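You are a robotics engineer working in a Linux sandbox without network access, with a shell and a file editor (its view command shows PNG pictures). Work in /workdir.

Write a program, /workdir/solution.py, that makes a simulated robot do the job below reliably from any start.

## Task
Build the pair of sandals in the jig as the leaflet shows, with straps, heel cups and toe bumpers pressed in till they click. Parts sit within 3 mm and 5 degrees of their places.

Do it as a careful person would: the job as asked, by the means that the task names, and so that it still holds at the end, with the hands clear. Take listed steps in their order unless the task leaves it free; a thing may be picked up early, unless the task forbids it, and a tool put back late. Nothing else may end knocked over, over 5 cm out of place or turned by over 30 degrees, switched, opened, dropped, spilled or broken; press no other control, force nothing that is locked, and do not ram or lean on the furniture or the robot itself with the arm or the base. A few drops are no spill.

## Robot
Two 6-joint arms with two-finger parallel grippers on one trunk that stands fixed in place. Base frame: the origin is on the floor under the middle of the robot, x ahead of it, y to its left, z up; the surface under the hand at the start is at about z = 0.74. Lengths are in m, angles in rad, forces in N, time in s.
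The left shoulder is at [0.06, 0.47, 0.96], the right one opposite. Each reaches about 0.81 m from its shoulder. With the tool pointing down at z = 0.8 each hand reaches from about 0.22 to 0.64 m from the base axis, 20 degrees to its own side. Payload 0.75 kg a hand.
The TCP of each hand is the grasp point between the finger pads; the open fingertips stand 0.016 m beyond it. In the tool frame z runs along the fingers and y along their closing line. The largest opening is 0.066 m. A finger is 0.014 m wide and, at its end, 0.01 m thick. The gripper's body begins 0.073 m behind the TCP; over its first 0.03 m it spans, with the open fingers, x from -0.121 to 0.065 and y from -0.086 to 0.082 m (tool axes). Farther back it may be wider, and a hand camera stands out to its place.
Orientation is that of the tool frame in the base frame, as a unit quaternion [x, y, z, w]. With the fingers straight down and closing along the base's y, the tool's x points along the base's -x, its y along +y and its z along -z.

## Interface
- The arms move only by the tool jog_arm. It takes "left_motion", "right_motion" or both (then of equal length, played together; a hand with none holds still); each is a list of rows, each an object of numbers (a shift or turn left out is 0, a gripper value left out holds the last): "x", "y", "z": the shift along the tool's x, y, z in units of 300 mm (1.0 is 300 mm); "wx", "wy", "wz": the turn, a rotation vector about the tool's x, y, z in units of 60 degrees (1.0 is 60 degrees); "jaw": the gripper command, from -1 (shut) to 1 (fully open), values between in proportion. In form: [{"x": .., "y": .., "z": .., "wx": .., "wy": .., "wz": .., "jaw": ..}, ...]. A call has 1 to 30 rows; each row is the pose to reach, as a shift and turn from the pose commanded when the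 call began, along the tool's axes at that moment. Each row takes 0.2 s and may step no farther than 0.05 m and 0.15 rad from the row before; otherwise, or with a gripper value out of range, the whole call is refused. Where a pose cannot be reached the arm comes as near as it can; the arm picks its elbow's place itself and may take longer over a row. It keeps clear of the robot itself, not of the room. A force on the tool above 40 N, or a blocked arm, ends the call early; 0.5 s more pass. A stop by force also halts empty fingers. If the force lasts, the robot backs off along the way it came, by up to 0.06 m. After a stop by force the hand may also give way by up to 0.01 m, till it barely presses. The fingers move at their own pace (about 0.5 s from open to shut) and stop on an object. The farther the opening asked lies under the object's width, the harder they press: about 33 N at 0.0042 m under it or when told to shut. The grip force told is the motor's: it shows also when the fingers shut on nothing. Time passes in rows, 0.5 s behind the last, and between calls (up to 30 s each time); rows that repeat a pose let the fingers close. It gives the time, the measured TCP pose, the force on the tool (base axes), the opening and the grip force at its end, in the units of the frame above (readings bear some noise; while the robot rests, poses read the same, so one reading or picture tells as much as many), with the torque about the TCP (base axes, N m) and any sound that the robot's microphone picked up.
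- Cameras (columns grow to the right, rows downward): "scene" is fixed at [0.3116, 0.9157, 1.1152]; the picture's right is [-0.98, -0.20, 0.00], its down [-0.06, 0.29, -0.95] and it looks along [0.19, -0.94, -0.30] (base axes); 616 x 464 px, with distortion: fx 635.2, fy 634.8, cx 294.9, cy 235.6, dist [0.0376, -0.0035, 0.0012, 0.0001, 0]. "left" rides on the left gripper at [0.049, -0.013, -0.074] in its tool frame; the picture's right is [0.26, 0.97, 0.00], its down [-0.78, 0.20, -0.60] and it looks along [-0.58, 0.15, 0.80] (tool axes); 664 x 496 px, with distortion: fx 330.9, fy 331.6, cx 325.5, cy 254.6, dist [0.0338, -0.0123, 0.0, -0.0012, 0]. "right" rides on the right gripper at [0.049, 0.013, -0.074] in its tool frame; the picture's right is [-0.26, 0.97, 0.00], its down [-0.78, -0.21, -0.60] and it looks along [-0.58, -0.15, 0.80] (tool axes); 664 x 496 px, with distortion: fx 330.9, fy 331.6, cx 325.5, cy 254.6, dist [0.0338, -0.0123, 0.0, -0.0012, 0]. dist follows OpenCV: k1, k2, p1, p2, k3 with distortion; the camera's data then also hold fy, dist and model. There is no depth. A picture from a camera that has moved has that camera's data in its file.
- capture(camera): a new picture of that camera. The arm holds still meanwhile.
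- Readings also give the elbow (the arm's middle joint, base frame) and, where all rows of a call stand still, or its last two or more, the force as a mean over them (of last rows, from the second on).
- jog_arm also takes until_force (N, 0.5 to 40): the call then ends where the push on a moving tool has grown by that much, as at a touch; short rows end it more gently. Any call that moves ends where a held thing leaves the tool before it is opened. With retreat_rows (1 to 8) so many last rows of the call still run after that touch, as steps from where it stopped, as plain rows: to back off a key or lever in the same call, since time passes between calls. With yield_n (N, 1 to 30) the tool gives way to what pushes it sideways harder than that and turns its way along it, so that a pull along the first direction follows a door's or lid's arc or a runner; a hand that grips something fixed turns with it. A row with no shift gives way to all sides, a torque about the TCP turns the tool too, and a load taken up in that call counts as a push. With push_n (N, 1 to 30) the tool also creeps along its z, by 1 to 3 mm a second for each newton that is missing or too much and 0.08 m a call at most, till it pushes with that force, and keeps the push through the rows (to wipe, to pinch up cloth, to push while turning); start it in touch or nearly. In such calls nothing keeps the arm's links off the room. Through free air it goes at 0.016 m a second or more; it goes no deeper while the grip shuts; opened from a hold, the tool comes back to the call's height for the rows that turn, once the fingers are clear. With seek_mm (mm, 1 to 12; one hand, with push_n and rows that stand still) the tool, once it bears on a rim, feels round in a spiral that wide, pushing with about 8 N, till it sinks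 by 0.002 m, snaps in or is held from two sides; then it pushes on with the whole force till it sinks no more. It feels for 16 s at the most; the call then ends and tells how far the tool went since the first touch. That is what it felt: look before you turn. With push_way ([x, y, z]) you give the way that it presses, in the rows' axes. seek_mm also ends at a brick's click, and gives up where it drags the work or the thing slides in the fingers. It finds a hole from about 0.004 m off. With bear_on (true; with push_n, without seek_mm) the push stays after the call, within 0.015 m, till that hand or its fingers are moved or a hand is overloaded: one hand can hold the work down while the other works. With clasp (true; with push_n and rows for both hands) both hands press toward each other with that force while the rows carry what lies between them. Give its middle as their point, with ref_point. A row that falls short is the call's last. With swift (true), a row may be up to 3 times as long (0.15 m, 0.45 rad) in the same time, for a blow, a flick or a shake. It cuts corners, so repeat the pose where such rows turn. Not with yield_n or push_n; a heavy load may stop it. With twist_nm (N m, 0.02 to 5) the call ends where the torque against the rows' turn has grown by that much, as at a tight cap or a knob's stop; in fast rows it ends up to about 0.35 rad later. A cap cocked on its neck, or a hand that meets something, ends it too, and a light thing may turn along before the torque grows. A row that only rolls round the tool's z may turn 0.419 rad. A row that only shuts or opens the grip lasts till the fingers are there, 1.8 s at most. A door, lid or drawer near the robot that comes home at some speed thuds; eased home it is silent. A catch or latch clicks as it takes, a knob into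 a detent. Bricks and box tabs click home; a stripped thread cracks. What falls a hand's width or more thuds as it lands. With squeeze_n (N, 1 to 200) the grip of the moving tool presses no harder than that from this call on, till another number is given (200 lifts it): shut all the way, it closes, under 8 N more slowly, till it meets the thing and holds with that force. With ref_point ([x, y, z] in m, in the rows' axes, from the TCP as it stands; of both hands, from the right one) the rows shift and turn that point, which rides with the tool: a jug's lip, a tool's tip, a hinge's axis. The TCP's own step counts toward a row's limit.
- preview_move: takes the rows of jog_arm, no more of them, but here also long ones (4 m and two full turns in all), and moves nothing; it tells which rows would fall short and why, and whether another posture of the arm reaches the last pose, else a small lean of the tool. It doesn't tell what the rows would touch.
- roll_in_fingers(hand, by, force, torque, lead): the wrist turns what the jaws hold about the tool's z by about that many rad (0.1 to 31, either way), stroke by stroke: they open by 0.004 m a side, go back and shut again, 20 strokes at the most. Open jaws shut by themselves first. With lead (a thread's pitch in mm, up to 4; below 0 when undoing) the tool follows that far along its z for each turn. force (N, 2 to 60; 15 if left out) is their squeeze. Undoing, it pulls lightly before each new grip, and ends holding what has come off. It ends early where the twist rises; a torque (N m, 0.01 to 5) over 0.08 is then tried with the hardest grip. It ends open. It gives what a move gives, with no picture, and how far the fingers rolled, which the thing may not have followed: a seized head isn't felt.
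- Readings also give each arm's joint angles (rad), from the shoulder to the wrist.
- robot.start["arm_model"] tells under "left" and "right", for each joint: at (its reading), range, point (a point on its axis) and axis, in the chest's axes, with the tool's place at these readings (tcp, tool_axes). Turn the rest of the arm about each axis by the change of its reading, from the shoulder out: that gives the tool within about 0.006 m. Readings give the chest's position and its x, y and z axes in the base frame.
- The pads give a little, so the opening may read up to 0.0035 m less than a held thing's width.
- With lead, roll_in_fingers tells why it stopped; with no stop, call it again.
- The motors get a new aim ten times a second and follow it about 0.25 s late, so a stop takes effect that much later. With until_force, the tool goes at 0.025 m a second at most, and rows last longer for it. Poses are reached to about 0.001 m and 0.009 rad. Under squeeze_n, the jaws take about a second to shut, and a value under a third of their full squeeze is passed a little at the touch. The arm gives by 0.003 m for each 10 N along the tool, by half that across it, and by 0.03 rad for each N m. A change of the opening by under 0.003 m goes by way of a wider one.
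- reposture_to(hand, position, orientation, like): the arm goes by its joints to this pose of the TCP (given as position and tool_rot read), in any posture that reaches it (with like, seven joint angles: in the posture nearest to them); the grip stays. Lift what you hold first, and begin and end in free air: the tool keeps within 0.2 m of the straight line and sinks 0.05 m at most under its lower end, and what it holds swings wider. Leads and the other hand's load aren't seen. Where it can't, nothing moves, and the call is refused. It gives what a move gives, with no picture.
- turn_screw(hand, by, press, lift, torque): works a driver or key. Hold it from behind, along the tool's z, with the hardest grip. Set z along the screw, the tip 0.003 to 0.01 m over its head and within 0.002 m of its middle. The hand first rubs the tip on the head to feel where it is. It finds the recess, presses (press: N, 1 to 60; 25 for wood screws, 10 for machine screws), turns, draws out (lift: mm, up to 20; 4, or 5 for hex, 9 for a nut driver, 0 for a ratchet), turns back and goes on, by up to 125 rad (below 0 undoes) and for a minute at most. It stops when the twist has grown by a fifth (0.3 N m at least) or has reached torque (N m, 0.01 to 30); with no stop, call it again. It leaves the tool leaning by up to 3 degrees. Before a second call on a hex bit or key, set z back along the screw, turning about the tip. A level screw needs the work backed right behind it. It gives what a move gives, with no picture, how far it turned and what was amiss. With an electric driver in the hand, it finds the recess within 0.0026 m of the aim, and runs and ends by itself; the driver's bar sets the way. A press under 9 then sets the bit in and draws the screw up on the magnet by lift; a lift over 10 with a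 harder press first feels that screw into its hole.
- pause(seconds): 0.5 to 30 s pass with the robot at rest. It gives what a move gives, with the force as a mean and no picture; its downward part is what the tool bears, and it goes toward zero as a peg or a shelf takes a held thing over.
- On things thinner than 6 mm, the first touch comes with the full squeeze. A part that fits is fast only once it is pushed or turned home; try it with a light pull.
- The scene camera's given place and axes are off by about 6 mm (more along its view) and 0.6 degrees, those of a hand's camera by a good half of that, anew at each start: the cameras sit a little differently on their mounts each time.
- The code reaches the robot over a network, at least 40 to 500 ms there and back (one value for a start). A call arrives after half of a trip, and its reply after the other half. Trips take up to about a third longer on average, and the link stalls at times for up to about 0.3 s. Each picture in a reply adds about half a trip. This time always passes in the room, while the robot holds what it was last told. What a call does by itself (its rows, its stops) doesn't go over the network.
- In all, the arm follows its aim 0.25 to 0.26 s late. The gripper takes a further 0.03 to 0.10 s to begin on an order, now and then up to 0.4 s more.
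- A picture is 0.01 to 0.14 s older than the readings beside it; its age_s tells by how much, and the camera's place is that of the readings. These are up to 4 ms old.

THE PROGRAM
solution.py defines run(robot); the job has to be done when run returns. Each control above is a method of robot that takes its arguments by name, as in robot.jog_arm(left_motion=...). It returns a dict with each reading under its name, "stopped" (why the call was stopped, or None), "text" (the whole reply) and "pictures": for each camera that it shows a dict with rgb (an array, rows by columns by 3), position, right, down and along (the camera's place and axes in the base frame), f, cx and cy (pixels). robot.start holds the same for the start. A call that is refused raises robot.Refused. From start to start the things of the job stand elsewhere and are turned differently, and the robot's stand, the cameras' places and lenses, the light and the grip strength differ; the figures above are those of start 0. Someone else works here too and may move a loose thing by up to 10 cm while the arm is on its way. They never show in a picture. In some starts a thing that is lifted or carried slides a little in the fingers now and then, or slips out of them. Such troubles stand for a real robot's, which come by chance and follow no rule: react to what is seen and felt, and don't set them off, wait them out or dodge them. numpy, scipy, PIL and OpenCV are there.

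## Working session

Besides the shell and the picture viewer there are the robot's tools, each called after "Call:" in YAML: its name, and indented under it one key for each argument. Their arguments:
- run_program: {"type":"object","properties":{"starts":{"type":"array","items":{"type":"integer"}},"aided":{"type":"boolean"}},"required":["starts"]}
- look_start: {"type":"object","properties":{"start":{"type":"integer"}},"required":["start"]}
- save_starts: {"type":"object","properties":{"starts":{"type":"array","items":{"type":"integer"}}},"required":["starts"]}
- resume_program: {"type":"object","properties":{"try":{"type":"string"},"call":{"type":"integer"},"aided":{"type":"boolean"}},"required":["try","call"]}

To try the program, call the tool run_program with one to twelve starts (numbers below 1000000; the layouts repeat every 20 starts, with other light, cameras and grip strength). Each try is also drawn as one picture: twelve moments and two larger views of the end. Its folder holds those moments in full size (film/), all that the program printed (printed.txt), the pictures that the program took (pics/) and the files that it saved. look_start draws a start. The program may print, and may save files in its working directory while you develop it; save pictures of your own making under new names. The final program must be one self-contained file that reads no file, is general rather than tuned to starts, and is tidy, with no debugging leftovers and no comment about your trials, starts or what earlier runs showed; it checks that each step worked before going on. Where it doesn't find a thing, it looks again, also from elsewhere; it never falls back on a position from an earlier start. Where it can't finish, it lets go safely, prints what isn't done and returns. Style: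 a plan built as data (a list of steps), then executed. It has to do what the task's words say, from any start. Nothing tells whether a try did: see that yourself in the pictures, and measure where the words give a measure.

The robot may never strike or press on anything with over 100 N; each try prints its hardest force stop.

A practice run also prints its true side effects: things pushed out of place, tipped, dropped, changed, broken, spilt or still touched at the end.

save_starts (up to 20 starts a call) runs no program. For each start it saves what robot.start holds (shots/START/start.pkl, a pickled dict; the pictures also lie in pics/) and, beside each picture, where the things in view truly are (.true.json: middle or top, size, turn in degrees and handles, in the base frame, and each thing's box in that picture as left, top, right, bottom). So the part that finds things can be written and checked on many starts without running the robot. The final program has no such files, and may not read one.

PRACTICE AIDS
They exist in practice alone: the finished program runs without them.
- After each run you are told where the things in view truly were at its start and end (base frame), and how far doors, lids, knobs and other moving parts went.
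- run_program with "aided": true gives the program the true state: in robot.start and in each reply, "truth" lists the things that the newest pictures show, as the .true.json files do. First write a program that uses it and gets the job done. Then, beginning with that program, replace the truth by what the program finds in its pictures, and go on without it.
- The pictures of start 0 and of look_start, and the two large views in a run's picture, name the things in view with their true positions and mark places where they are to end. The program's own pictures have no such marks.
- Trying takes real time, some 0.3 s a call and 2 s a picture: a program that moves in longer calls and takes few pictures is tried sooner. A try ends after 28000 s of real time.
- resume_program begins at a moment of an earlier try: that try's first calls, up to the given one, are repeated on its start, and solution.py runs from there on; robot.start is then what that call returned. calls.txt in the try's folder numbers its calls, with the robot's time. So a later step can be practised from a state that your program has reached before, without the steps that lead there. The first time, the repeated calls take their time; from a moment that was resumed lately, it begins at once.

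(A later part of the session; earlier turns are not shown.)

```bash
cd /workdir; cat src/a_head.py; cat src/e_arm.py
```

```text
"""Builds the pair of sandals in the jig, in the order of the leaflet."""
import itertools
from collections import Counter, namedtuple
from contextlib import suppress

import cv2
import numpy as np
from scipy.interpolate import CubicSpline
from scipy.spatial.transform import Rotation

MM = 0.001
DEG = np.pi / 180
TABLE = 0.74
UP = np.array([0.0, 0.0, 1.0])
UNITS = np.repeat([MM, DEG], 3)


# ---------------------------------------------------------------- poses (4 x 4 matrices)

def rot(vector):
    return cv2.Rodrigues(np.array(vector, float))[0]


def rotvec(matrix):
    return Rotation.from_matrix(matrix).as_rotvec()


def rx(angle):
    return rot([angle, 0, 0])


def ry(angle):
    return rot([0, angle, 0])


def rz(angle):
    return rot([0, 0, angle])


def pose(position=(0, 0, 0), axes=None):
    out = np.eye(4)
    out[:3, 3] = position
    if axes is not None:
        out[:3, :3] = axes
    return out


def inverse(a):
    return pose(-a[:3, :3].T @ a[:3, 3], a[:3, :3].T)


def apply(a, points):
    return np.asarray(points) @ a[:3, :3].T + a[:3, 3]


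def nudged(a, delta):
    """The pose shifted by delta[:3] and turned about its origin by delta[3:], in the outer axes."""
    return pose(a[:3, 3] + delta[:3], rot(delta[3:]) @ a[:3, :3])


def shifted(a, shift):
    return pose(a[:3, 3] + shift, a[:3, :3])


def difference(a, b):
    """The nudge that takes pose b to pose a."""
    return np.r_[a[:3, 3] - b[:3, 3], rotvec(a[:3, :3] @ b[:3, :3].T)]


def turned(axes):
    """Takes a nudge into other axes."""
    out = np.zeros((6, 6))
    out[:3, :3] = out[3:, 3:] = axes
    return out


def yaw_of(a):
    return np.arctan2(a[1, 0], a[0, 0])


def unit(vectors):
    return vectors / np.maximum(np.linalg.norm(vectors, axis=-1, keepdims=True), 1e-12)


def norm(vector):
    return float(np.linalg.norm(vector))


# ---------------------------------------------------------------- the arms

DOWN = np.diag([-1.0, 1, -1])
JOINT_AXES = np.eye(3)[[2, 1, 1, 2, 1, 2]]
LINKS = np.array([[0, 0, 0], [0.06, 0, 0.3], [0, 0, 0.3], [0, 0, 0], [0, 0, 0.1997], [0, 0, 0]])
RANGES = np.array([[-3.04, -1.8, 0.5, -3.04, 0.02, -3.04], [3.04, 1.219, 3.09, 3.04, 2.19, 3.04]])
REACH, BIG_TURN = 0.599, 1.6
OPEN = 0.066
LIGHT, FULL = 8, 200
MOUNTS = {"left": pose([0.049, -0.0125, -0.074], rot(np.array([-31.19, -24.01, 72.36]) * DEG)),
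          "right": pose([0.049, 0.0125, -0.074], rot(np.array([-25.68, -33.41, 100.85]) * DEG))}
STIFFNESS = np.array([70.0, 250, 230, 100, 100, 14])

# The trim takes readings to true poses: joint offsets, bending under weight, shifts of base and tool, and a
# remainder that wanders as the arm moves.
TRIM_DOUBT = np.r_[[0.035] * 3, [0.05] * 3, [0.02] * 4, [0.005] * 3, [0.001] * 3, [0.005] * 3, [0.0006] * 3, [0.002] * 3]
WANDER = slice(19, 25)

# The lag takes commands to readings: a bias and a friction band for each joint, sag under weight, and a shift of
# the controller's aim.
LAG = np.r_[[0] * 6, 0.0053, 0.026, 0.03, 0.0026, 0.003, 0.006, 0.045, 0.022, 0.03, 0.06, [0] * 3]
LAG_DOUBT = np.r_[[0.002] * 6, 0.001, 0.004, 0.005, 0.0007, 0.001, 0.0015, 0.006, 0.01, 0.03, 0.03, [0.001] * 3]
STICK_SLIP = np.array([1.5, 2.4, 4.0, 2.5, 3.5, 3.5]) * 0.001
BIAS, AIM = slice(0, 6), slice(16, 19)


Pace = namedtuple("Pace", "last growth most")
BRISK, GENTLE = Pace(0.003, 0.8, 0.032), Pace(0.0015, 0.4, 0.016)
SLOW, RISING = Pace(0.0015, 0.3, 0.005), Pace(0.004, 0.5, 0.006)


class Trouble(Exception):
    """A move or a look did not work out."""


class Link:
    """The robot, with a count of the clicks that it has heard, less the pops of parts that came out again."""

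    def __init__(self, robot):
        self.robot, self.clicks = robot, 0

    def call(self, control, **arguments):
        try:
            reply = getattr(self.robot, control)(**arguments)
        except self.robot.Refused as refusal:
            raise Trouble(f"{control} was refused: {refusal}") from refusal
        heard = str(reply.get("heard"))
        self.clicks += heard.count("snap") - heard.count("pop")
        return reply


def attitude(yaw, tilt):
    """Tool axes with the fingers leaning forward by tilt, then turned about the vertical."""
    return rz(yaw) @ ry(-tilt) @ DOWN


def length_of(delta):
    return max(norm(delta[:3]), 0.3 * norm(delta[3:]), 1e-9)


def paced(poses, pace):
    """Rows along a chain of poses. They shorten toward its end, so that the arm does not swing past it."""
    poses = poses[::-1]
    deltas = [difference(b, a) for a, b in zip(poses, poses[1:])]
    marks = np.r_[0, np.cumsum([length_of(delta) for delta in deltas])]
    rows, left = [], 0.0
    while left < marks[-1]:
        leg = np.searchsorted(marks, left, "right") - 1
        rows.append(nudged(poses[leg], deltas[leg] * (left - marks[leg]) / length_of(deltas[leg])))
        left += min(pace.most, pace.last + pace.growth * left)
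    return rows[::-1]


class Hand:
    """One arm: its readings, its kinematics, and moves to true poses that allow for sag and friction."""

    def __init__(self, link, name):
        self.link, self.name = link, name
        self.side = 1 if name == "left" else -1
        self.signs = np.where(JOINT_AXES[:, 2] > 0, -self.side, 1)
        self.shoulder = np.array([0.06, 0.47 * self.side, 0.96])
        self.mount, self.trim, self.slot = MOUNTS[name], np.zeros(len(TRIM_DOUBT)), None
        self.gains, self.looked_from, self.load, self.load_width = None, None, None, 0
        self.read(link.robot.start)
        self.command, self.opening, self.squeeze = self.forward(self.angles)[0], OPEN, FULL
        self.lag, self.lag_covariance = LAG.copy(), np.diag(LAG_DOUBT ** 2)
        self.ways, self.run = np.ones(6), np.zeros(6)

    def read(self, reply):
        self.angles = np.delete(reply[self.name + "_joint angles"], 2)
        self.gap = reply[self.name + "_finger_gap"]

    @property
    def holding(self):
        return self.load is not None and self.gap > max(self.load_width - 0.012, 0.3 * self.load_width)

    def forward(self, angles):
        """The tool's pose and its Jacobian."""
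        place, axes, points, ways = self.shoulder, np.eye(3), [], []
        for axis, link, angle in zip(JOINT_AXES * self.signs[:, None], LINKS, angles):
            points.append(place)
            ways.append(axes @ axis)
            axes = axes @ rot(axis * angle)
            place = place + axes @ link
        return pose(place, axes), np.hstack([np.cross(ways, place - np.array(points)), ways]).T

    def wrist(self, tools):
        return tools[..., :3, 3] - tools[..., :3, 2] * LINKS[4, 2] - self.shoulder

    def solve(self, tools):
        """The joint angles for a pose, or for many."""
        x, y, z = self.wrist(tools).T
        upper, lower, crank = norm(LINKS[1]), LINKS[2, 2], np.arctan2(LINKS[1, 0], LINKS[1, 2])
        span = np.minimum(x * x + y * y + z * z, REACH ** 2)
        bend = np.arccos(np.clip((span - upper ** 2 - lower ** 2) / (2 * upper * lower), -1, 1))
        waist = np.arctan2(y, x)
        lean = np.arctan2(np.hypot(x, y), z) - np.arctan2(lower * np.sin(bend), upper + lower * np.cos(bend))
        rest = Rotation.from_euler("ZY", np.array([waist, lean + bend]).T).inv().as_matrix() @ tools[..., :3, :3]
        wrist = (np.arctan2(rest[..., 1, 2], rest[..., 0, 2]), np.arccos(np.clip(rest[..., 2, 2], -1, 1)),
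                 np.arctan2(rest[..., 2, 1], -rest[..., 2, 0]))
        return self.signs * np.array([waist, lean - crank, bend + crank, *wrist]).T

    def true_pose(self, angles):
        """Where the tool truly is at these readings, and how that changes with the trim."""
        weight = -self.forward(angles)[1][2, 1:5]
        tool, jacobian = self.forward(angles + self.trim[:6] + np.r_[0, weight * self.trim[6:10], 0])
        slopes = np.hstack([jacobian, jacobian[:, 1:5] * weight, np.eye(6)[:, :3], turned(tool[:3, :3]), np.eye(6)])
        return nudged(tool, slopes[:, 10:] @ self.trim[10:]), slopes

    @property
    def tool(self):
        return self.true_pose(self.angles)[0]

    @property
    def camera(self):
        return self.tool @ self.mount

    def reading_for(self, target):
        """The pose that the arm reads when the tool is truly at the target."""
        reading = target
        for _ in range(4):
            angles = self.solve(reading)
            reading = nudged(self.forward(angles)[0], difference(target, self.true_pose(angles)[0]))
        return reading

    def strain(self, targets, reserve):
        """How far (rad) each of many true poses lies beyond the arm's easy range, with a reserve for the shoulder."""
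        targets = pose(-self.trim[10:13]) @ targets @ pose(-self.trim[13:16], rot(-self.trim[16:19]))
        angles = self.solve(targets) - self.trim[:6]
        far = np.linalg.norm(targets[:, :2, 3] - self.shoulder[:2], axis=1)
        angles[:, 1:3] -= np.c_[far, far - norm(LINKS[1]) * np.sin(angles[:, 1] + 0.2)] * self.trim[6:8]
        margins = np.array([0.1, reserve, 0.16, 0.8, 0.18, 0.25])
        beyond = np.maximum(RANGES[0] + margins - angles, angles + margins - RANGES[1]).max(1)
        too_far = np.linalg.norm(self.wrist(targets), axis=1) - REACH
        return np.maximum(0, beyond) + 10 * np.maximum(0, too_far)

    def lag_slopes(self, angles, friction=1.0):
        weight = -self.forward(angles)[1][2, 1:5]
        drag = friction * self.ways * np.r_[1, np.maximum(weight[:2], 0.2), 1, 1, 1]
        return np.hstack([np.eye(6), -np.diag(drag), np.eye(6)[:, 1:5] * weight])

    def command_for(self, angles, push=0.0, friction=1.0):
        """The command that draws the joints to these readings, there to bear down with push (N)."""
        lag = self.lag_slopes(angles, friction) @ self.lag[:AIM.start]
        aim = angles - lag - push * self.forward(angles)[1][2] / STIFFNESS
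        command = shifted(self.forward(np.clip(aim, *RANGES))[0], -self.lag[AIM])
        return self.forward(np.clip(self.solve(command), *RANGES))[0]

    def doubt_lag(self, bias, aim):
        self.lag_covariance[BIAS, BIAS] += bias ** 2 * np.eye(6)
        self.lag_covariance[AIM, AIM] += aim ** 2 * np.eye(3)

    def learn_lag(self):
        """Learns from the joints that ran freely at the end of a move."""
        aim, ran = self.solve(shifted(self.command, self.lag[AIM])), self.run > 0.0025
        slopes = np.hstack([self.lag_slopes(self.angles), np.linalg.pinv(self.forward(aim)[1])[:, :3]])[ran]
        miss = (self.angles - aim)[ran] - slopes[:, :AIM.start] @ self.lag[:AIM.start]
        noise = np.diag(STICK_SLIP[ran] ** 2)
        surprise = miss @ np.linalg.solve(slopes @ self.lag_covariance @ slopes.T + noise, miss) > 18
        self.doubt_lag(0.001 * surprise, 0.004 * surprise)
        gain = self.lag_covariance @ slopes.T @ np.linalg.inv(slopes @ self.lag_covariance @ slopes.T + noise)
        self.lag += gain @ miss
        self.lag_covariance -= gain @ slopes @ self.lag_covariance
        self.doubt_lag(0, 0.001 * surprise)

    def send(self, rows, openings=()):
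        """Plays commanded poses as rows, the first of them with openings of their own. Tells whether all ran."""
        openings = [*openings, *[self.opening] * len(rows)]
        for first in range(0, len(rows), 30):
            motion = []
            for row, opening in zip(rows[first:first + 30], openings[first:]):
                step = inverse(self.command) @ row
                values = np.r_[step[:3, 3] / 0.3, rotvec(step[:3, :3]) / (60 * DEG), 2 * opening / OPEN - 1]
                motion.append(dict(zip(("x", "y", "z", "wx", "wy", "wz", "jaw"), map(float, values))))
            reply = self.link.call("jog_arm", **{self.name + "_motion": motion}, squeeze_n=self.squeeze)
            self.read(reply)
            self.command = rows[first + len(motion) - 1]
            fell_short = reply["stopped"] or "out of reach" in reply["text"]
            if fell_short:
                self.command = self.forward(self.angles)[0]
                self.doubt_lag(0.002, 0.002)
            if self.load is not None and (not self.holding or "left the tool" in str(reply["stopped"])):
                self.load_width = np.inf
                raise Trouble(f"the {self.load} slipped from the fingers")
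            if reply["stopped"]:
                raise Trouble(f"the {self.name} hand was {reply['stopped']}")
            if fell_short:
                return False
        return True

    def commands_along(self, track, push=0.0):
        """The commands that take the joints through a list of readings, taking up the slack where one turns back."""
        commands, before = [], self.angles
        for angles in track:
            turning = (angles - before) * self.ways < -0.0005
            self.ways = np.where(turning, -self.ways, self.ways)
            if turning.any():
                commands.append(self.command_for(before))
            onward = np.maximum((angles - before) * self.ways, 0)
            self.run, before = np.where(turning, 0, self.run) + onward, before + onward * self.ways
            commands.append(self.command_for(angles, push * (angles is track[-1])))
        self.doubt_lag(0.0002 + 0.002 * abs(track[-1] - self.angles).max(), 0.0002)
        return commands

    def follow(self, track, pace, push=None):
        """Takes the joints through a list of readings. With a push (N), the tool may end in touch."""
        done = self.send(paced([self.command, *self.commands_along(track, push or 0.0)], pace))
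        if done and push is None:
            self.learn_lag()
        else:
            self.run = np.zeros(6)
        return done

    def release(self, opening, rise, push=0.0):
        """Eases off to a push (N), opens the fingers and rises, all in one go, so that the hand does not jump."""
        eased = self.command_for(self.angles, push, friction=0.0)
        easing = paced([self.command, eased], SLOW) + [eased]
        away = self.commands_along(self.track_to(self.reading_for(shifted(self.tool, UP * rise))))
        before, self.opening, self.run = self.opening, min(opening, OPEN), np.zeros(6)
        self.send(easing + [eased] * 2 + paced([eased, *away], RISING), [before] * len(easing))

    def way_to(self, target):
        """True poses along the straight way to a target. A big turn goes the way round that the joints allow."""
        tool, shares = self.tool, np.linspace(0, 1, 25)
        delta, change = difference(target, tool), self.solve(self.reading_for(target)) - self.angles
        way = [nudged(tool, delta * share) for share in shares]
        if abs(change[3:]).max() > BIG_TURN:
            way = [pose(at[:3, 3], self.true_pose(self.angles + change * share)[0][:3, :3]) for at, share in zip(way, shares)]
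        return way, abs(change[3:]).max() > BIG_TURN

    def track_to(self, reading):
        """Readings along the straight way to a pose."""
        delta = difference(self.forward(self.angles)[0], reading)
        count = int(length_of(delta) / 0.015) + 1
        return [self.solve(nudged(reading, delta * left / count)) for left in range(count)[::-1]]

    def move(self, target, pace=BRISK, push=None):
        return self.follow(self.track_to(self.reading_for(target)), pace, push)

    def approach(self, target, pace=GENTLE, back=0.004):
        """Goes to a true pose so that each joint ends running the way it will run when the tool goes on down."""
        reading = self.reading_for(target)
        goal = self.solve(reading)
        descent = goal - self.solve(shifted(reading, UP * back))
        before = goal - np.where(descent < 0, -1, 1) * np.clip(abs(descent), back, 3 * back)
        return self.follow(self.track_to(self.forward(before)[0]) + [goal], pace)

    def shut(self, squeeze):
        self.opening, self.squeeze = 0, squeeze
        self.send([self.command] * 3)

    def start_from(self, target):
        """Goes to a pose by the joints, so that the commanded pose is known exactly."""
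        self.read(self.link.call("reposture_to", hand=self.name, position=target[:3, 3].tolist(),
                                 orientation=Rotation.from_matrix(target[:3, :3]).as_quat().tolist()))
        self.command = target
```

```bash
cd /workdir; cat src/f_world.py; cat tmp/x1.py; cat dev.py
```

```text
# ---------------------------------------------------------------- what is known of the bench

Fit = namedtuple("Fit", "view information pull quality count extra merit", defaults=[None, None])


def spread(shift, turn):
    """A covariance from standard deviations in mm and degrees."""
    return np.diag(np.r_[np.array(shift) * MM, np.array(turn) * DEG] ** 2)


def lever(arm):
    """Takes a nudge about one point to the same nudge about a point that lies at arm from it."""
    out = np.eye(6)
    out[:3, 3:] = -np.cross(np.eye(3), arm)
    return out


NOTHING = np.zeros((6, 6))
FIT_ERROR = spread([0.12, 0.12, 0.25], [0.12, 0.12, 0.08])
FOUND = spread([8, 8, 0.05], [0.02, 0.02, 8])
LOOSE = spread([1, 1, 0], [0, 0, 1])
RELEASED = spread([2, 2, 3], [2, 2, 2])
HELD = spread([0.15, 0.05, 0.15], [0.15, 0.4, 0.15])
SLID = spread([3.5, 0.4, 3.5], [1.5, 8, 1.5])
SEATED = spread([0.3, 0.3, 0.1], [0.1, 0.1, 0.4])
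FALLEN = spread([8, 8, 1], [3, 3, 8])
CROOKED = spread([4, 4, 5], [9, 9, 6])
GOOD = 0.45


def coarse_search(picture, contour, view, covariance, random):
    """The likeliest placing of a contour among those that the covariance allows, by the colours alone."""
    contour = Contour(*(column[::len(contour.pixel) // 110 + 1] for column in contour))
    arms = contour.point @ view[:3, :3].T
    weight = np.linalg.inv(covariance)
    mean, scatter = np.zeros(6), covariance * 1.7
    for _ in range(7):
        deltas = np.vstack([mean, random.multivariate_normal(mean, scatter, 240, method="eigh")])
        turns = Rotation.from_rotvec(deltas[:, 3:]).as_matrix()
        pixels = picture.project(arms @ turns.transpose(0, 2, 1) + (view[:3, 3] + deltas[:, :3])[:, None])
        width = np.sqrt(np.mean(np.sum((pixels - pixels[0]) * contour.across, 2) ** 2))
        blur = next(b for b in (2, 4, 8, 14) if width < 3 * b or b == 14)
        scores = picture.agreement(contour, pixels, blur) / len(arms) - 0.002 * np.sum(deltas @ weight * deltas, 1)
        best = deltas[np.argsort(-scores)[:20]]
        mean, scatter = best[:10].mean(0), np.cov(best.T) * 1.2 + scatter * 0.1
        if width < 2.5:
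            break
    return nudged(view, mean)


def edge_slopes(picture, contour, view):
    """How far each contour point moves along its normal (px) for a nudge of the view."""
    arms = contour.point @ view[:3, :3].T
    along = np.einsum("ni,nij->nj", contour.across, picture.slopes(arms + view[:3, 3]))
    return np.c_[along, np.cross(arms, along)]


def fit_edges(picture, outline, expected, covariance, view):
    """Draws a view onto the picture's edges. outline(view) gives the contour."""
    weight = np.linalg.inv(covariance)
    for reach in (7, 4, 3):
        contour = outline(view)
        if len(contour.pixel) < 10:
            return None
        offsets, clarity = picture.find_edges(contour, reach)
        slopes, start, step = edge_slopes(picture, contour, view), difference(view, expected), np.zeros(6)
        for scale in (reach / 2, reach / 3, reach / 4):
            misses = offsets - slopes @ step
            weights = clarity / (contour.doubt ** 2 + 0.3) / (1 + (misses / np.hypot(scale, contour.doubt / 2)) ** 2) ** 2
            information = slopes.T @ (slopes * weights[:, None]) / 3
            pull = slopes.T @ (weights * offsets) / 3 + information @ start
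            step = np.linalg.solve(information + weight, pull) - start
        view = nudged(expected, start + step)
    hits = np.minimum(2 * clarity, 1) * np.exp(-0.5 * (offsets - slopes @ step) ** 2 / (0.6 + contour.doubt ** 2))
    return Fit(view, information, pull, float(hits.mean()), float(hits.sum()))


def calibrate_mount(hand, picture):
    """Places the hand's camera by the edges of the open fingers. Tells whether they were seen."""
    def outline(view):
        points, ways = [], []
        for side in (1, -1):
            front, back, outer, inner = finger_points(hand.gap, side)[:4]
            for a, b, shares in ((outer, front, (0.5, 0.97, 14)), (front, back, (0.25, 0.75, 5)),
                                 (back, inner, (0.04, 0.6, 14))):
                points.append(a + np.linspace(*shares)[:, None] * (b - a))
                ways.append(np.tile((a - b) * side * 0.01, (shares[2], 1)))
        points = np.vstack(points)
        pixels = picture.project(apply(view, points))
        across = unit(picture.project(apply(view, points + np.vstack(ways))) - pixels)[:, ::-1] * [1, -1]
        count = len(points)
        return Contour(points, pixels, across, np.full(count, "black", object), np.zeros(count, bool), np.full(count, 0.3))

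    expected, covariance = inverse(MOUNTS[hand.name]), spread([3, 3, 4], [0.25] * 3)
    picture.unmask()
    start = coarse_search(picture, outline(expected), expected, covariance, np.random.default_rng(0))
    fit = fit_edges(picture, outline, expected, covariance, start)
    if fit is None or fit.quality < 0.6:
        return False
    hand.mount = inverse(fit.view)
    return True


class World:
    """A Kalman filter over the arms' trims and the poses of all things, fed by the hands' pictures."""

    def __init__(self, robot):
        self.link = Link(robot)
        self.hands = {1: Hand(self.link, "left"), -1: Hand(self.link, "right")}
        self.jig, self.rack = Body("jig", 0, jig_prisms()), Body("rack", 0, rack_prisms())
        self.parts = {(kind, side): Body(kind, side, part_prisms(kind, side)) for kind in COLOURS for side in (1, -1)}
        self.bodies = [self.jig, self.rack, *self.parts.values()]
        size = 0
        for thing in (*self.hands.values(), *self.bodies):
            length = len(TRIM_DOUBT) if isinstance(thing, Hand) else 6
            thing.slot, size = slice(size, size + length), size + length
        self.covariance = np.zeros((size, size))
        for hand in self.hands.values():
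            self.covariance[hand.slot, hand.slot] = np.diag(TRIM_DOUBT ** 2)
        self.random = np.random.default_rng(0)

    @property
    def midline(self):
        """The y that parts the left hand's half of the bench from the right hand's."""
        return 0.0 if self.jig.pose is None else self.jig.pose[1, 3]

    def place(self, thing):
        """The pose of a body or of a hand's tool in the base frame."""
        if thing is None:
            return np.eye(4)
        return thing.tool if isinstance(thing, Hand) else self.place(thing.parent) @ thing.pose

    def put(self, body, parent, relative, covariance):
        body.parent, body.pose = parent, relative
        self.covariance[body.slot], self.covariance[:, body.slot] = 0, 0
        self.loosen(body, covariance)

    def hand_over(self, body, parent, covariance):
        self.put(body, parent, inverse(self.place(parent)) @ self.place(body), covariance)

    def lose(self, body):
        if body.pose is not None:
            body.last_place = self.place(body)
        for child in self.known():
            if child.parent is body:
                self.hand_over(child, body.parent, SEATED * 9)
        self.put(body, None, None, NOTHING)

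    def level(self, body, height):
        """Takes it as known that a body lies flat at a height in its parent."""
        up = body.pose[:3, 2]
        miss = np.r_[0, 0, body.pose[2, 3] - height, np.cross(UP, up)]
        information = np.linalg.pinv(spread([0, 0, 0.1], [0.05, 0.05, 0]))
        self.update(np.eye(len(self.covariance))[body.slot], information, -information @ miss)

    def loosen(self, body, covariance):
        self.covariance[body.slot, body.slot] += covariance

    def known(self):
        return [body for body in self.bodies if body.pose is not None]

    def slopes(self, hand, body):
        """How the body's pose in the camera's frame changes with the state."""
        out = np.zeros((6, len(self.covariance)))
        origin, thing = self.place(body)[:3, 3], body
        while isinstance(thing, Body):
            out[:, thing.slot] = lever(origin - self.place(thing)[:3, 3]) @ turned(self.place(thing.parent)[:3, :3])
            thing = thing.parent
        for arm, sign in ((thing, 1), (hand, -1)):
            if arm is not None:
                tool, slopes = arm.true_pose(arm.angles)
                out[:, arm.slot] += sign * lever(origin - tool[:3, 3]) @ slopes
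        return turned(hand.camera[:3, :3].T) @ out

    def update(self, slopes, information, pull):
        shared = self.covariance @ slopes.T
        gain = shared @ np.linalg.inv(np.eye(len(pull)) + information @ slopes @ shared)
        change = gain @ pull
        self.covariance -= gain @ information @ shared.T
        self.covariance = (self.covariance + self.covariance.T) / 2
        for hand in self.hands.values():
            hand.trim += change[hand.slot]
        for body in self.known():
            body.pose = nudged(body.pose, change[body.slot])

    def fit(self, picture, hand, body, extras):
        """Fits a body, if it is in view. Each extra covariance of its pose is drawn on only for a clearly better fit."""
        back = inverse(hand.camera)
        views = {other: back @ self.place(other) for other in self.known()}
        expected, slopes = views[body], self.slopes(hand, body)

        def outline(view):
            moved = view @ inverse(expected)
            along = [body] + [other for other in views if body.parent is None or other.parent is body]
            return picture.contour(body, list(views), {**views, **{other: moved @ views[other] for other in along}})

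        contour = outline(expected)
        if len(contour.pixel) < 14:
            return None
        moves, fits = edge_slopes(picture, contour, expected), []
        for level, added in enumerate([NOTHING, *extras]):
            if level > 1 and any(fit.quality > 0.7 for fit in fits):
                break
            covariance = slopes @ self.covariance @ slopes.T + slopes[:, body.slot] @ added @ slopes[:, body.slot].T + FIT_ERROR
            scatter = np.sqrt(np.percentile(np.sum(moves @ covariance * moves, 1), 90))
            starts = [fit.view for fit in fits[-1:]] or [expected] * int(scatter < 5)
            if scatter > 2.5:
                starts.append(coarse_search(picture, contour, expected, covariance, self.random))
            for start in starts:
                fit = fit_edges(picture, outline, expected, covariance, start)
                if fit:
                    fits.append(fit._replace(extra=added, merit=fit.quality - 0.1 * level))
        return max(fits, key=lambda fit: fit.merit, default=None)

    def accept(self, hand, body, fit):
        damping = np.linalg.inv(np.eye(6) + fit.information @ FIT_ERROR)
        self.loosen(body, fit.extra)
        self.update(self.slopes(hand, body), damping @ fit.information, damping @ fit.pull)

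    def track(self, picture, hand, body, extras=()):
        """Feeds the filter with a body's place in a picture. Tells whether it was seen."""
        fit = self.fit(picture, hand, body, extras)
        body.quality = fit.quality if fit else 0
        if fit and fit.quality > GOOD - 0.1 * (body.kind == "shank") and fit.count > 12:
            self.accept(hand, body, fit)
            picture.seen.add(body)
        return body in picture.seen

    def snap(self, hand):
        shot = self.link.call("capture", camera=hand.name)["pictures"][hand.name]
        if hand.gains is None:
            hand.gains = white_balance(shot["rgb"])
        picture = Picture(shot, hand.gains)
        picture.mask_fingers(hand.mount, hand.gap)
        moved = 1 if hand.looked_from is None else norm(difference(hand.tool, hand.looked_from) * [1, 1, 1, 0.2, 0.2, 0.2])
        kept, hand.looked_from = 0.75 * np.exp(-moved / 0.1), hand.tool
        rows = np.arange(len(self.covariance))[hand.slot][WANDER]
        hand.trim[WANDER] *= kept
        self.covariance[rows] *= kept
        self.covariance[:, rows] *= kept
        self.covariance[rows, rows] += (1 - kept ** 2) * TRIM_DOUBT[WANDER] ** 2
        return picture

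    def look(self, hand, subject=None, extras=(), distance=0.2):
        """Takes a picture and fits the things near the tool; the subject may be off by extra covariances."""
        picture = self.snap(hand)
        for body in self.known():
            tip = apply(inverse(self.place(body)), hand.tool[:3, 3])
            if body.parent is None and body.side:
                self.loosen(body, LOOSE)
            if norm(np.clip(tip, *body.box) - tip) < distance and body is not subject and not isinstance(body.parent, Hand):
                self.track(picture, hand, body)
        if subject is not None:
            self.track(picture, hand, subject, extras)
        if hand.load is not None:
            self.loosen(hand.load, HELD)
            self.track(picture, hand, hand.load, [SLID, CROOKED])
        return picture

    def candidates(self, picture, hand, body, area, face, ground):
        """Poses in an area at which the body, resting on a face, matches the colours best."""
        cell, eye = body.cell, hand.camera[:3, 3]
        solid = body.solid @ face.T
        height = 0.6 * np.ptp(solid[:, 2])
        solid = solid - [*(face @ body.middle)[:2], solid[:, 2].min() + height]
        xs, ys = np.meshgrid(np.arange(*area[:2], cell), np.arange(*area[2:], cell))
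        points = np.dstack([xs, ys, ground(np.dstack([xs, ys])) + height])
        seen = apply(inverse(hand.camera), points)
        pixels, like = picture.project(seen), picture.likeness(body.prisms[0].colour)
        usual = min(np.median(like[picture.clear > 0]), 0.7)
        like = sample((like - usual) / (1 - usual) * picture.clear, pixels) * (seen[..., 2] > 0.03)
        twin = self.parts.get((body.kind, -body.side))
        if twin is not None and twin.pose is not None:
            back = inverse(self.place(twin))
            like[twin.hides(apply(back, eye), apply(back, 2 * points.reshape(-1, 3) - eye)).reshape(xs.shape)] = 0
        sight = points.reshape(-1, 3)[np.argmax(cv2.GaussianBlur(like, (0, 0), body.radius / cell / 2))] - eye
        half, found = int(1.5 * body.radius / cell) + 5, []
        for turn in np.arange(-40, 41, 10) if body is self.jig else np.arange(0, 360, 12):
            spots = solid @ rz(turn * DEG).T
            cells = np.rint((spots - spots[:, 2:] * sight / sight[2])[:, :2] / cell).astype(int) + half
            inside = np.zeros((2 * half + 1,) * 2, np.float32)
            inside[tuple(np.clip(cells, 0, 2 * half).T[::-1])] = 1
            ring = cv2.dilate(inside, np.ones((7, 7))) - inside
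            scores = cv2.filter2D(like, -1, inside / inside.sum() - 0.8 * ring / ring.sum(), borderType=cv2.BORDER_CONSTANT)
            for _ in range(2):
                at = np.unravel_index(np.argmax(scores), scores.shape)
                found.append((scores[at], *(points[at] - UP * height), turn * DEG))
                scores[np.hypot(xs - xs[at], ys - ys[at]) < 0.03] = 0
        chosen = []
        for score, *spot, turn in sorted(found, reverse=True):
            new = all(norm(spot - other) > 0.015 or np.cos(turn - angle) < 0.8 for other, angle in chosen)
            if new and score > max(0.15, 0.7 * max(found)[0]):
                chosen.append((np.array(spot), turn))
        return [body.resting(spot, rz(turn) @ face) for spot, turn in chosen[:5]]

    def search(self, picture, hand, body, area, hints=()):
        """Seeks a thing in an area (x from, x to, y from, y to). With hints at its pose, it may have fallen anyhow."""
        self.put(body, None, None, NOTHING)
        ground, doubt = Relief(self).ground, FALLEN if hints else FOUND * (25 if body is self.jig else 1)
        twin, trials = self.parts.get((body.kind, -body.side)), []
        faces = [UPRIGHT] + TOPPLED.get(body.kind, []) * bool(hints)
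        guesses = [guess for face in faces for guess in self.candidates(picture, hand, body, area, face, ground)]
        for guess in [*guesses, *hints]:
            self.put(body, None, guess, doubt)
            fit = self.fit(picture, hand, body, [CROOKED] * bool(hints))
            if fit and fit.quality > GOOD and fit.count > (100 if body.radius > 0.05 else 14):
                middle = apply(hand.camera @ fit.view, body.middle)
                if twin is None or twin.pose is None or norm(apply(self.place(twin), twin.middle) - middle) > 0.012:
                    trials.append((fit.count * fit.merit ** 2, fit, guess))
        if not trials:
            self.put(body, None, None, NOTHING)
            return False
        _, fit, guess = max(trials, key=lambda trial: trial[0])
        self.put(body, None, guess, doubt)
        self.accept(hand, body, fit)
        body.quality = fit.quality
        picture.seen.add(body)
        return True




def _cycle(self, kind, side):
    world = self.world
    self.part = part = self.parts[kind, side]
    site = Site(world.rack, rack_place(kind, side), PEG, 0)
    if part.pose is None:
        self.locate(part)
    move = plan_move(world, part, site, Counter())
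    if self.sight(part, move):
        self.pick(part, move)
        self.put(move.hand, move.site)
        off = difference(part.last_place, self.place_of(site)) / UNITS
        world.note("back", np.round(off, 1))
        if norm(off[:3]) < 4:
            world.put(part, world.rack, rack_place(kind, side), SEATED)
            part.askew = False


Builder.cycle = _cycle
PLAN[5:] = [Step("fit", [k, s]) for k in ("outsole", "footbed") for s in (1, -1)] + [Step("fit", ["heel cup", -1])] + [Step("cycle", ["heel cup", 1])] * 3 + [Step("fit", ["heel cup", 1])]


# ================= development harness (not part of the final program)
import pickle as _pk, time as _tm, sys as _sys, os as _os, traceback as _tb
_INJECT = @INJECT@
_RESUME = @RESUME@


class _Rec:
    def __init__(self, robot):
        self._r, self.start, self.Refused, self.n, self.t, self.pics = robot, robot.start, robot.Refused, 0, 0, 0
        self.f, self.last, self.truth = open("rec.pkl", "wb"), robot.start, robot.start.get("truth")
        self._dump("start", {}, robot.start)

    def _dump(self, name, kw, r):
        r = dict(r)
        if r.get("pictures"):
            r["pictures"] = {c: dict(p, rgb=cv2.imencode(".png", p["rgb"], [cv2.IMWRITE_PNG_COMPRESSION, 1])[1]) for c, p in r["pictures"].items()}
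        _pk.dump((name, kw, r), self.f); self.f.flush()

    def __getattr__(self, name):
        def call(**kw):
            r = getattr(self._r, name)(**kw)
            self.n += 1; self.t = r.get("time", self.t); self.pics += name == "capture"
            self.last = r if name != "capture" else self.last
            if r.get("stopped") or r.get("heard") or "out of reach" in r["text"]:
                print(f"   !! [{self.n}]", r.get("stopped"), r.get("heard"), "REACH" * ("out of reach" in r["text"]), r.get("left_contact_force"), r.get("right_contact_force"))
            self._dump(name, kw, r)
            return r
        return call


def _note(self, *words):
    print(f"[{self.link.robot.n}]", *[round(w, 4 if w < 0.07 else 2) if isinstance(w, float) else w for w in words], flush=True)


World.note = _note
_name = lambda t: None if t is None else t.name if isinstance(t, Hand) else str(t)


def _state(w):
    return dict(cov=w.covariance.copy(), clicks=w.link.clicks, hands={h.name: dict({k: v for k, v in vars(h).items() if k not in ("link", "load")}, load=_name(h.load)) for h in w.hands.values()},
                bodies={str(x): (_name(x.parent), x.pose, x.askew, x.last_place) for x in w.bodies})


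def _restore(w, st):
    things = {None: None, **{h.name: h for h in w.hands.values()}, **{str(x): x for x in w.bodies}}
    w.covariance, w.link.clicks = st["cov"].copy(), st["clicks"]
    for h in w.hands.values():
        vars(h).update(st["hands"][h.name]); h.load = things[h.load]; h.trim = h.trim.copy()
    for x in w.bodies:
        parent, x.pose, x.askew, x.last_place = st["bodies"][str(x)]; x.parent = things[parent]
    return things


_look, _do, _send, _run = World.look, Builder.do, Hand.send, run
_looks, _drops, _rng = [], {}, np.random.default_rng()


def _look2(self, hand, subject=None, extra=(), distance=0.2):
    _pk.dump(dict(n=self.link.robot.n + 1, before=_state(self), hand=hand.name, subject=_name(subject), extra=extra, distance=distance,
                  caller=_sys._getframe(1).f_code.co_name), _looks[0])
    _looks[0].flush()
    return _look(self, hand, subject, extra, distance)


def _do2(self, step):
    self.world.note("== STEP", step.action, *[a for a in step.arguments if not isinstance(a, dict)])
    return _do(self, step)


def _send2(self, rows, openings=()):
    name = str(self.load)
    if self.load is not None and name in _drops and len(rows) > 2:
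        _drops[name] -= 1
        if _drops[name] < 0:
            del _drops[name]
            rows, load, self.load = rows[:_rng.integers(1, len(rows) + 1)], self.load, None
            print("   !! INJECT", name)
            _send(self, rows + [rows[-1]] * 5, [0] * len(rows) + [min(OPEN, self.gap + 0.012)] * 3)
            self.load, rows, openings = load, [self.command] * 3, ()
    return _send(self, rows, openings)


def _init2(self, robot):
    _init(self, robot)
    if _RESUME:
        import base64, zlib
        first, st = _pk.loads(zlib.decompress(base64.b64decode(_RESUME)))
        _restore(self.world, st)
        del PLAN[:first]


_init = Builder.__init__
World.look, Builder.do, Hand.send, Builder.__init__ = _look2, _do2, _send2, _init2


def run(robot):
    np.set_printoptions(suppress=True, linewidth=200)
    cv2.setNumThreads(1)
    t = _tm.time()
    out, rec = _sys.stdout, _Rec(robot)
    _looks[:] = [open("looks.pkl", "wb")]
    _drops.clear()
    for kinds, count in _INJECT:
        for name in _rng.choice([s + k for k in kinds for s in ("left ", "right ")], count, replace=False):
            _drops[str(name)] = _rng.integers(1, 5) if name.split(" ", 1)[1] in SOCKETS else _rng.integers(0, 3)
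    _sys.stdout = open("log.txt", "w")
    try:
        _run(rec)
    except BaseException:
        _tb.print_exc(file=_sys.stdout)
        print("CRASH", _tb.format_exc()[-300:], file=out)
    _sys.stdout.close()
    _sys.stdout = out
    print(*[l.strip()[:60] for l in open("log.txt") if l.startswith(("Trouble", "Not done", "Both"))][-6:])
    print("calls", rec.n, "pics", rec.pics, "real", round(_tm.time() - t), "cpu", round(_tm.process_time()))
```

```bash
cd /workdir; cat src/b_shapes.py src/c_models.py
```

```text
# ---------------------------------------------------------------- shapes (outlines in mm)

def resampled(points, step=0.25):
    """A closed outline with evenly spaced points, counter-clockwise."""
    points = np.asarray(points, float)
    ring = np.vstack([points, points[:1]])
    if np.sum(ring[:-1, 0] * ring[1:, 1] - ring[1:, 0] * ring[:-1, 1]) < 0:
        ring = ring[::-1]
    along = np.r_[0, np.cumsum(np.linalg.norm(np.diff(ring, axis=0), axis=1))]
    at = np.linspace(0, along[-1], int(along[-1] / step), endpoint=False)
    return np.c_[np.interp(at, along, ring[:, 0]), np.interp(at, along, ring[:, 1])]


def curve(points, closed=False, count=300):
    points = np.asarray(points, float)
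    if closed:
        points = np.vstack([points, points[:1]])
    along = np.r_[0, np.cumsum(np.linalg.norm(np.diff(points, axis=0), axis=1))]
    spline = CubicSpline(along, points, bc_type="periodic" if closed else "not-a-knot")
    return spline(np.linspace(0, along[-1], count, endpoint=not closed))


def oblong(x, y, length, width, radius):
    corners = []
    for quarter, (sx, sy) in enumerate(((1, 1), (-1, 1), (-1, -1), (1, -1))):
        angle = (quarter + np.linspace(0, 1, 13)) * np.pi / 2
        corners.append(np.c_[x + sx * (length / 2 - radius) + radius * np.cos(angle),
                             y + sy * (width / 2 - radius) + radius * np.sin(angle)])
    return np.vstack(corners)


def disc(x, y, diameter):
    return oblong(x, y, diameter, diameter, diameter / 2)


def band(line, width, rounded=False):
    """The outline of a strip along a line, with square or round ends."""
    tangent = unit(np.gradient(line, axis=0))
    side = tangent[:, ::-1] * [-1, 1]
    angle = np.linspace(0, np.pi, 13)[1:-1, None]
    outline = []
    for sign, end in ((1, -1), (-1, 0)):
        outline.append((line + sign * side * width / 2)[::sign])
        if rounded:
            outline.append(line[end] + sign * width / 2 * (np.cos(angle) * side[end] + np.sin(angle) * tangent[end]))
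    return np.vstack(outline)


def both_halves(half, axis):
    """A line from its first half, which ends on the mirror line."""
    half = np.asarray(half, float)
    return np.vstack([half, half[-2::-1] * np.where(np.arange(2) == axis, -1, 1)])


Edges = namedtuple("Edges", "point normal tangent colour rim doubt")


class Prism:
    """An outline with holes, extruded from low to high along the z of its axes, with bevelled rims."""
    CELL = 0.4

    def __init__(self, outline, low, high, colour, bevel=(0, 0), holes=(), hole_bevel=0.0, axes=np.eye(3),
                 doubt=0.3, hidden=()):
        self.low, self.high, self.colour, self.axes = low, high, colour, axes
        self.bevel, self.hole_bevel, self.doubt, self.hidden = bevel, hole_bevel, doubt, hidden
        self.loops = [resampled(outline)] + [resampled(hole)[::-1] for hole in holes]
        self.normals = [unit(np.roll(loop, -2, 0) - np.roll(loop, 2, 0))[:, ::-1] * [1, -1] for loop in self.loops]
        self.box = np.array([[*self.loops[0].min(0), low], [*self.loops[0].max(0), high]])
        self.corner = self.box[0, :2] - 2
        filled = np.zeros(((self.box[1, :2] + 2 - self.corner) / self.CELL).astype(int)[::-1], np.uint8)
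        cv2.fillPoly(filled, [np.int32((loop - self.corner) / self.CELL * 16) for loop in self.loops], 1, shift=4)
        self.depth_map = (cv2.distanceTransform(filled, cv2.DIST_L2, 5) - 1) * self.CELL

    def rims(self):
        """Points round the lower and the upper rim (metres, in the body's frame)."""
        loop = self.loops[0][::6]
        return np.array([np.c_[loop, np.full(len(loop), level)] for level in (self.low, self.high)]) @ self.axes.T * MM

    def depth(self, points):
        """How far points (mm, in the prism's axes) lie inside it; negative outside."""
        cell = np.rint((points[..., :2] - self.corner) / self.CELL).astype(int)
        rows, columns = self.depth_map.shape
        side = self.depth_map[np.clip(cell[..., 1], 0, rows - 1), np.clip(cell[..., 0], 0, columns - 1)]
        under, over = self.high - points[..., 2], points[..., 2] - self.low
        return np.minimum.reduce([side, under, over, (side + under - self.bevel[1]) * 0.7,
                                  (side + over - self.bevel[0]) * 0.7])

    def hides(self, eye, points):
        """Which points the prism hides from the eye (metres, in the body's frame)."""
        eye, points = eye @ self.axes / MM, points @ self.axes / MM
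        way = np.where(abs(eye - points) < 1e-9, 1e-9, eye - points)
        cuts = (self.box[:, None] - points) / way
        first, last = np.maximum(cuts.min(0).max(1), 0), np.minimum(cuts.max(0).min(1), 1)
        hit = np.flatnonzero(first < last)
        out = np.zeros(len(points), bool)
        if len(hit):
            at = first[hit, None] + (last - first)[hit, None] * np.linspace(0.01, 0.99, 28)
            out[hit] = self.depth(points[hit, None] + at[..., None] * way[hit, None]).max(1) > 0.45
        return out

    def edges(self, eye, spacing):
        """Points along the contours that the eye sees, about spacing (mm) apart."""
        eye = eye @ self.axes / MM
        found = []

        def add(point, normal, tangent, is_hole):
            count = len(point)
            found.append((point, normal, tangent, np.full(count, is_hole),
                          np.full(count, self.doubt * (0.4 if is_hole else 1))))

        add(*np.zeros((3, 0, 3)), False)
        for number, (loop, normals) in enumerate(zip(self.loops, self.normals)):
            is_hole = number > 0
            stride = max(1, min(int(spacing / 0.25), len(loop) // 12))
            flat, wall = (np.c_[v[::stride], np.zeros(len(v[::stride]))] for v in (loop, normals))
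            for name, level, sign, bevel in (("low", self.low, -1, self.bevel[0]), ("high", self.high, 1, self.bevel[1])):
                if name in self.hidden and not is_hole or is_hole and (eye[2] - level) * sign < 0:
                    continue
                bevel = self.hole_bevel if is_hole else bevel
                sight, cap = flat + UP * level - eye, UP * sign
                a, b = np.sum(wall * sight, 1)[:, None], (sight @ cap)[:, None]
                keep = (a * b < 0)[:, 0] | is_hole
                normal = wall if is_hole else unit(abs(b) * wall + abs(a) * cap)
                point = flat + UP * level - bevel * np.where((abs(a) > abs(b)) | is_hole, wall, cap)
                add(point[keep], normal[keep], np.cross(UP, wall)[keep], is_hole)
            if not is_hole:
                facing = np.sum(normals * (loop - eye[:2]), 1) > 0
                levels = np.arange(self.low + self.bevel[0] + spacing / 2, self.high - self.bevel[1] - 0.5, spacing)
                for at in np.flatnonzero(facing != np.roll(facing, 1)):
                    normal = unit(np.r_[(loop[at] - eye[:2])[::-1] * [1, -1], 0])
                    ones = np.ones((len(levels), 1))
                    add(np.c_[ones * loop[at], levels], ones * normal * np.sign(normal[:2] @ normals[at]), ones * UP, False)
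        point, normal, tangent, rim, doubt = (np.concatenate(column) for column in zip(*found))
        return Edges(point @ self.axes.T * MM, normal @ self.axes.T, tangent @ self.axes.T,
                     np.full(len(point), self.colour, object), rim, doubt * MM)


# ---------------------------------------------------------------- the things of the job (mm; left sandal, toe to +x)

SOLE = curve(@sole@, closed=True)
POCKETS = {"heel cushion": @heel@, "shank": @shank@, "ball cushion": @ball@}
INSERTS = {"heel cushion": (22, 22, 11), "shank": (48, 10, @shankr@), "ball cushion": (32, 22, @ballr@)}
SOCKETS = {"heel cup": @cuph@,
           "toe bumper": @bumh@,
           "instep strap": @insh@,
           "middle strap": @midh@,
           "toe strap": @toeh@}
WALLS = {"heel cup": (@cup@, @cupw@, @cuptop@),
         "toe bumper": (@bum@, @bumw@, @bumtop@)}
ARCHES = {"instep strap": @ins@,
          "middle strap": @mid@,
          "toe strap": @toe@}
COLOURS = {"outsole": "white", "footbed": "cork", "shank": "black", "heel cushion": "blue", "ball cushion": "pink",
           "heel cup": "teal", "toe bumper": "purple", "instep strap": "red", "middle strap": "orange",
           "toe strap": "yellow"}
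SOLE_HEIGHT, TREAD, PEG = 12.0, @tread@, @peg@
PLATE, NEST = @plate@, @nest@
RACK = @rack@
RACK_PLACES = dict(zip(SOCKETS, zip((@cupx@, @bumx@, 0, 0, 0), @slots@)))
UPRIGHT = np.eye(3)
TOPPLED = {"heel cushion": [ry(90 * DEG)], "ball cushion": [rx(90 * DEG)], "shank": [rx(90 * DEG)],
           **dict.fromkeys(WALLS, [ry(90 * DEG), ry(-90 * DEG), rx(180 * DEG)]), **dict.fromkeys(ARCHES, [ry(90 * DEG)])}
ACROSS = np.array([[0.0, 0, 1], [1, 0, 0], [0, 1, 0]])


def pegs_of(kind):
    return np.array(SOCKETS[kind]) - np.mean(SOCKETS[kind], 0)


def pocket(kind):
    length, width, radius = INSERTS[kind]
    return oblong(*POCKETS[kind], length + @clear@, width + @clear@, radius + @clear@ / 2)


def sole_prisms(kind, side):
    flip = [1, side]
    pockets = [name for name in POCKETS if kind == "outsole" or name != "shank"]
    holes = [disc(x, y, @hole@) for places in SOCKETS.values() for x, y in places] + [pocket(name) for name in pockets]
    holes = [hole * flip for hole in holes]
    if kind == "footbed":
        return [Prism(SOLE * flip, 0, SOLE_HEIGHT, "cork", (@bedbev@, @bedbev@), holes, hidden=["low"])]
    return [Prism(SOLE * flip, TREAD, SOLE_HEIGHT, "white", (0, @solebev@), holes, hidden=["low"]),
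            Prism(SOLE * flip, 0, TREAD, "brown", hidden=["low", "high"], doubt=2)]


def part_prisms(kind, side):
    """A part's shape. Its origin is under its middle; that of a pegged part is where the pegs begin."""
    colour = COLOURS[kind]
    if kind in ("outsole", "footbed"):
        return sole_prisms(kind, side)
    if kind in INSERTS:
        height, bevel = (14, @shankbev@) if kind == "shank" else (20, @cushbev@)
        return [Prism(oblong(0, 0, *INSERTS[kind]), 0, height, colour, (bevel, bevel), doubt=0.2)]
    if kind in WALLS:
        half, width, height = WALLS[kind]
        body = Prism(band(curve(both_halves(half, 1)), width, True), 0, height, colour, (0, @cupbev@), doubt=0.2)
    else:
        arch = curve(both_halves(ARCHES[kind], 0))
        outline = band(arch, np.interp(arch[:, 1:], (0, arch[:, 1].max()), @strapw@))
        body = Prism(outline, -8, 8, colour, (@strapbev@, @strapbev@), axes=ACROSS, doubt=0.25)
    return [body] + [Prism(disc(x, y, @pegd@), -PEG, 0, "peg", (@pegbev@, 0), doubt=0.15, hidden=["high"])
                     for x, y in pegs_of(kind)]


def jig_prisms():
    length, width, height = PLATE
    prisms = [Prism(oblong(0, 0, length, width, @plater@), 0, height, "green", (0, 0.5), doubt=0.5)]
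    loop = resampled(SOLE)
    outward = unit(np.roll(loop, -8, 0) - np.roll(loop, 8, 0))[:, ::-1] * [1, -1]
    line = loop + outward * (@ribgap@ + @ribw@ / 2)
    heel_end, toe_end = @ribends@
    for chosen in (loop[:, 0] < heel_end, loop[:, 0] > toe_end):
        start = np.argmax(chosen & ~np.roll(chosen, 1))
        rib = band(np.roll(line, -start, 0)[:chosen.sum():4], @ribw@) + NEST
        prisms += [Prism(rib * [1, side], height, height + @ribh@, "grey", (0, @ribbev@)) for side in (1, -1)]
    return prisms


def rack_prisms():
    length, width, height = RACK
    holes = [disc(x + dx, side * y + dy, @hole@) for kind, (x, y) in RACK_PLACES.items()
             for side in (1, -1) for dx, dy in pegs_of(kind)]
    return [Prism(oblong(0, 0, width, length, @rackr@), 0, height, "green", (0, @rackbev@), holes, doubt=0.5)]


def rack_place(kind, side):
    x, y = RACK_PLACES[kind]
    return pose(np.array([x, side * y, RACK[2]]) * MM)


def seat(kind, side):
    """Where a part belongs: an outsole in the jig, the others in the frame of the sole that takes them."""
    if kind == "outsole":
        place = (*NEST, 5)
    elif kind == "footbed":
        place = (0, 0, SOLE_HEIGHT)
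    elif kind in POCKETS:
        place = (*POCKETS[kind], TREAD)
    else:
        place = (*np.mean(SOCKETS[kind], 0), SOLE_HEIGHT)
    return pose(np.array(place) * [MM, side * MM, MM])


class Body:
    """A rigid thing. Its pose is given in its parent: the base frame (None), another body or a hand's tool."""

    def __init__(self, kind, side, prisms):
        self.kind, self.side, self.prisms = kind, side, prisms
        self.parent, self.pose, self.slot, self.quality = None, None, None, 0
        self.last_place, self.askew = None, False
        self.rims = [prism.rims() for prism in prisms]
        self.points = np.vstack([rims.reshape(-1, 3) for rims in self.rims])
        self.box = np.array([self.points.min(0), self.points.max(0)])
        self.middle, self.radius = self.box.mean(0), norm(self.box[1] - self.box[0]) / 2
        self.cell = np.clip(self.radius / 30, 2 * MM, 4 * MM)
        lattice = np.stack(np.meshgrid(*(np.arange(*ends, 0.6 * self.cell) for ends in self.box.T)), -1).reshape(-1, 3)
        self.solid = lattice[self.holds(lattice)]

    def __str__(self):
        return {1: "left ", -1: "right ", 0: ""}[self.side] + self.kind

    def edges(self, eye, spacing):
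        return Edges(*(np.concatenate(column) for column in zip(*(p.edges(eye, spacing) for p in self.prisms))))

    def hides(self, eye, points):
        return np.any([prism.hides(eye, points) for prism in self.prisms], 0)

    def holds(self, points):
        return np.any([prism.depth(points @ prism.axes / MM) > 0 for prism in self.prisms], 0)

    def resting(self, spot, axes):
        """The pose in which the body, turned to these axes, rests with its middle over a spot."""
        return pose(spot - np.r_[(axes @ self.middle)[:2], (self.points @ axes[2]).min()], axes)
```

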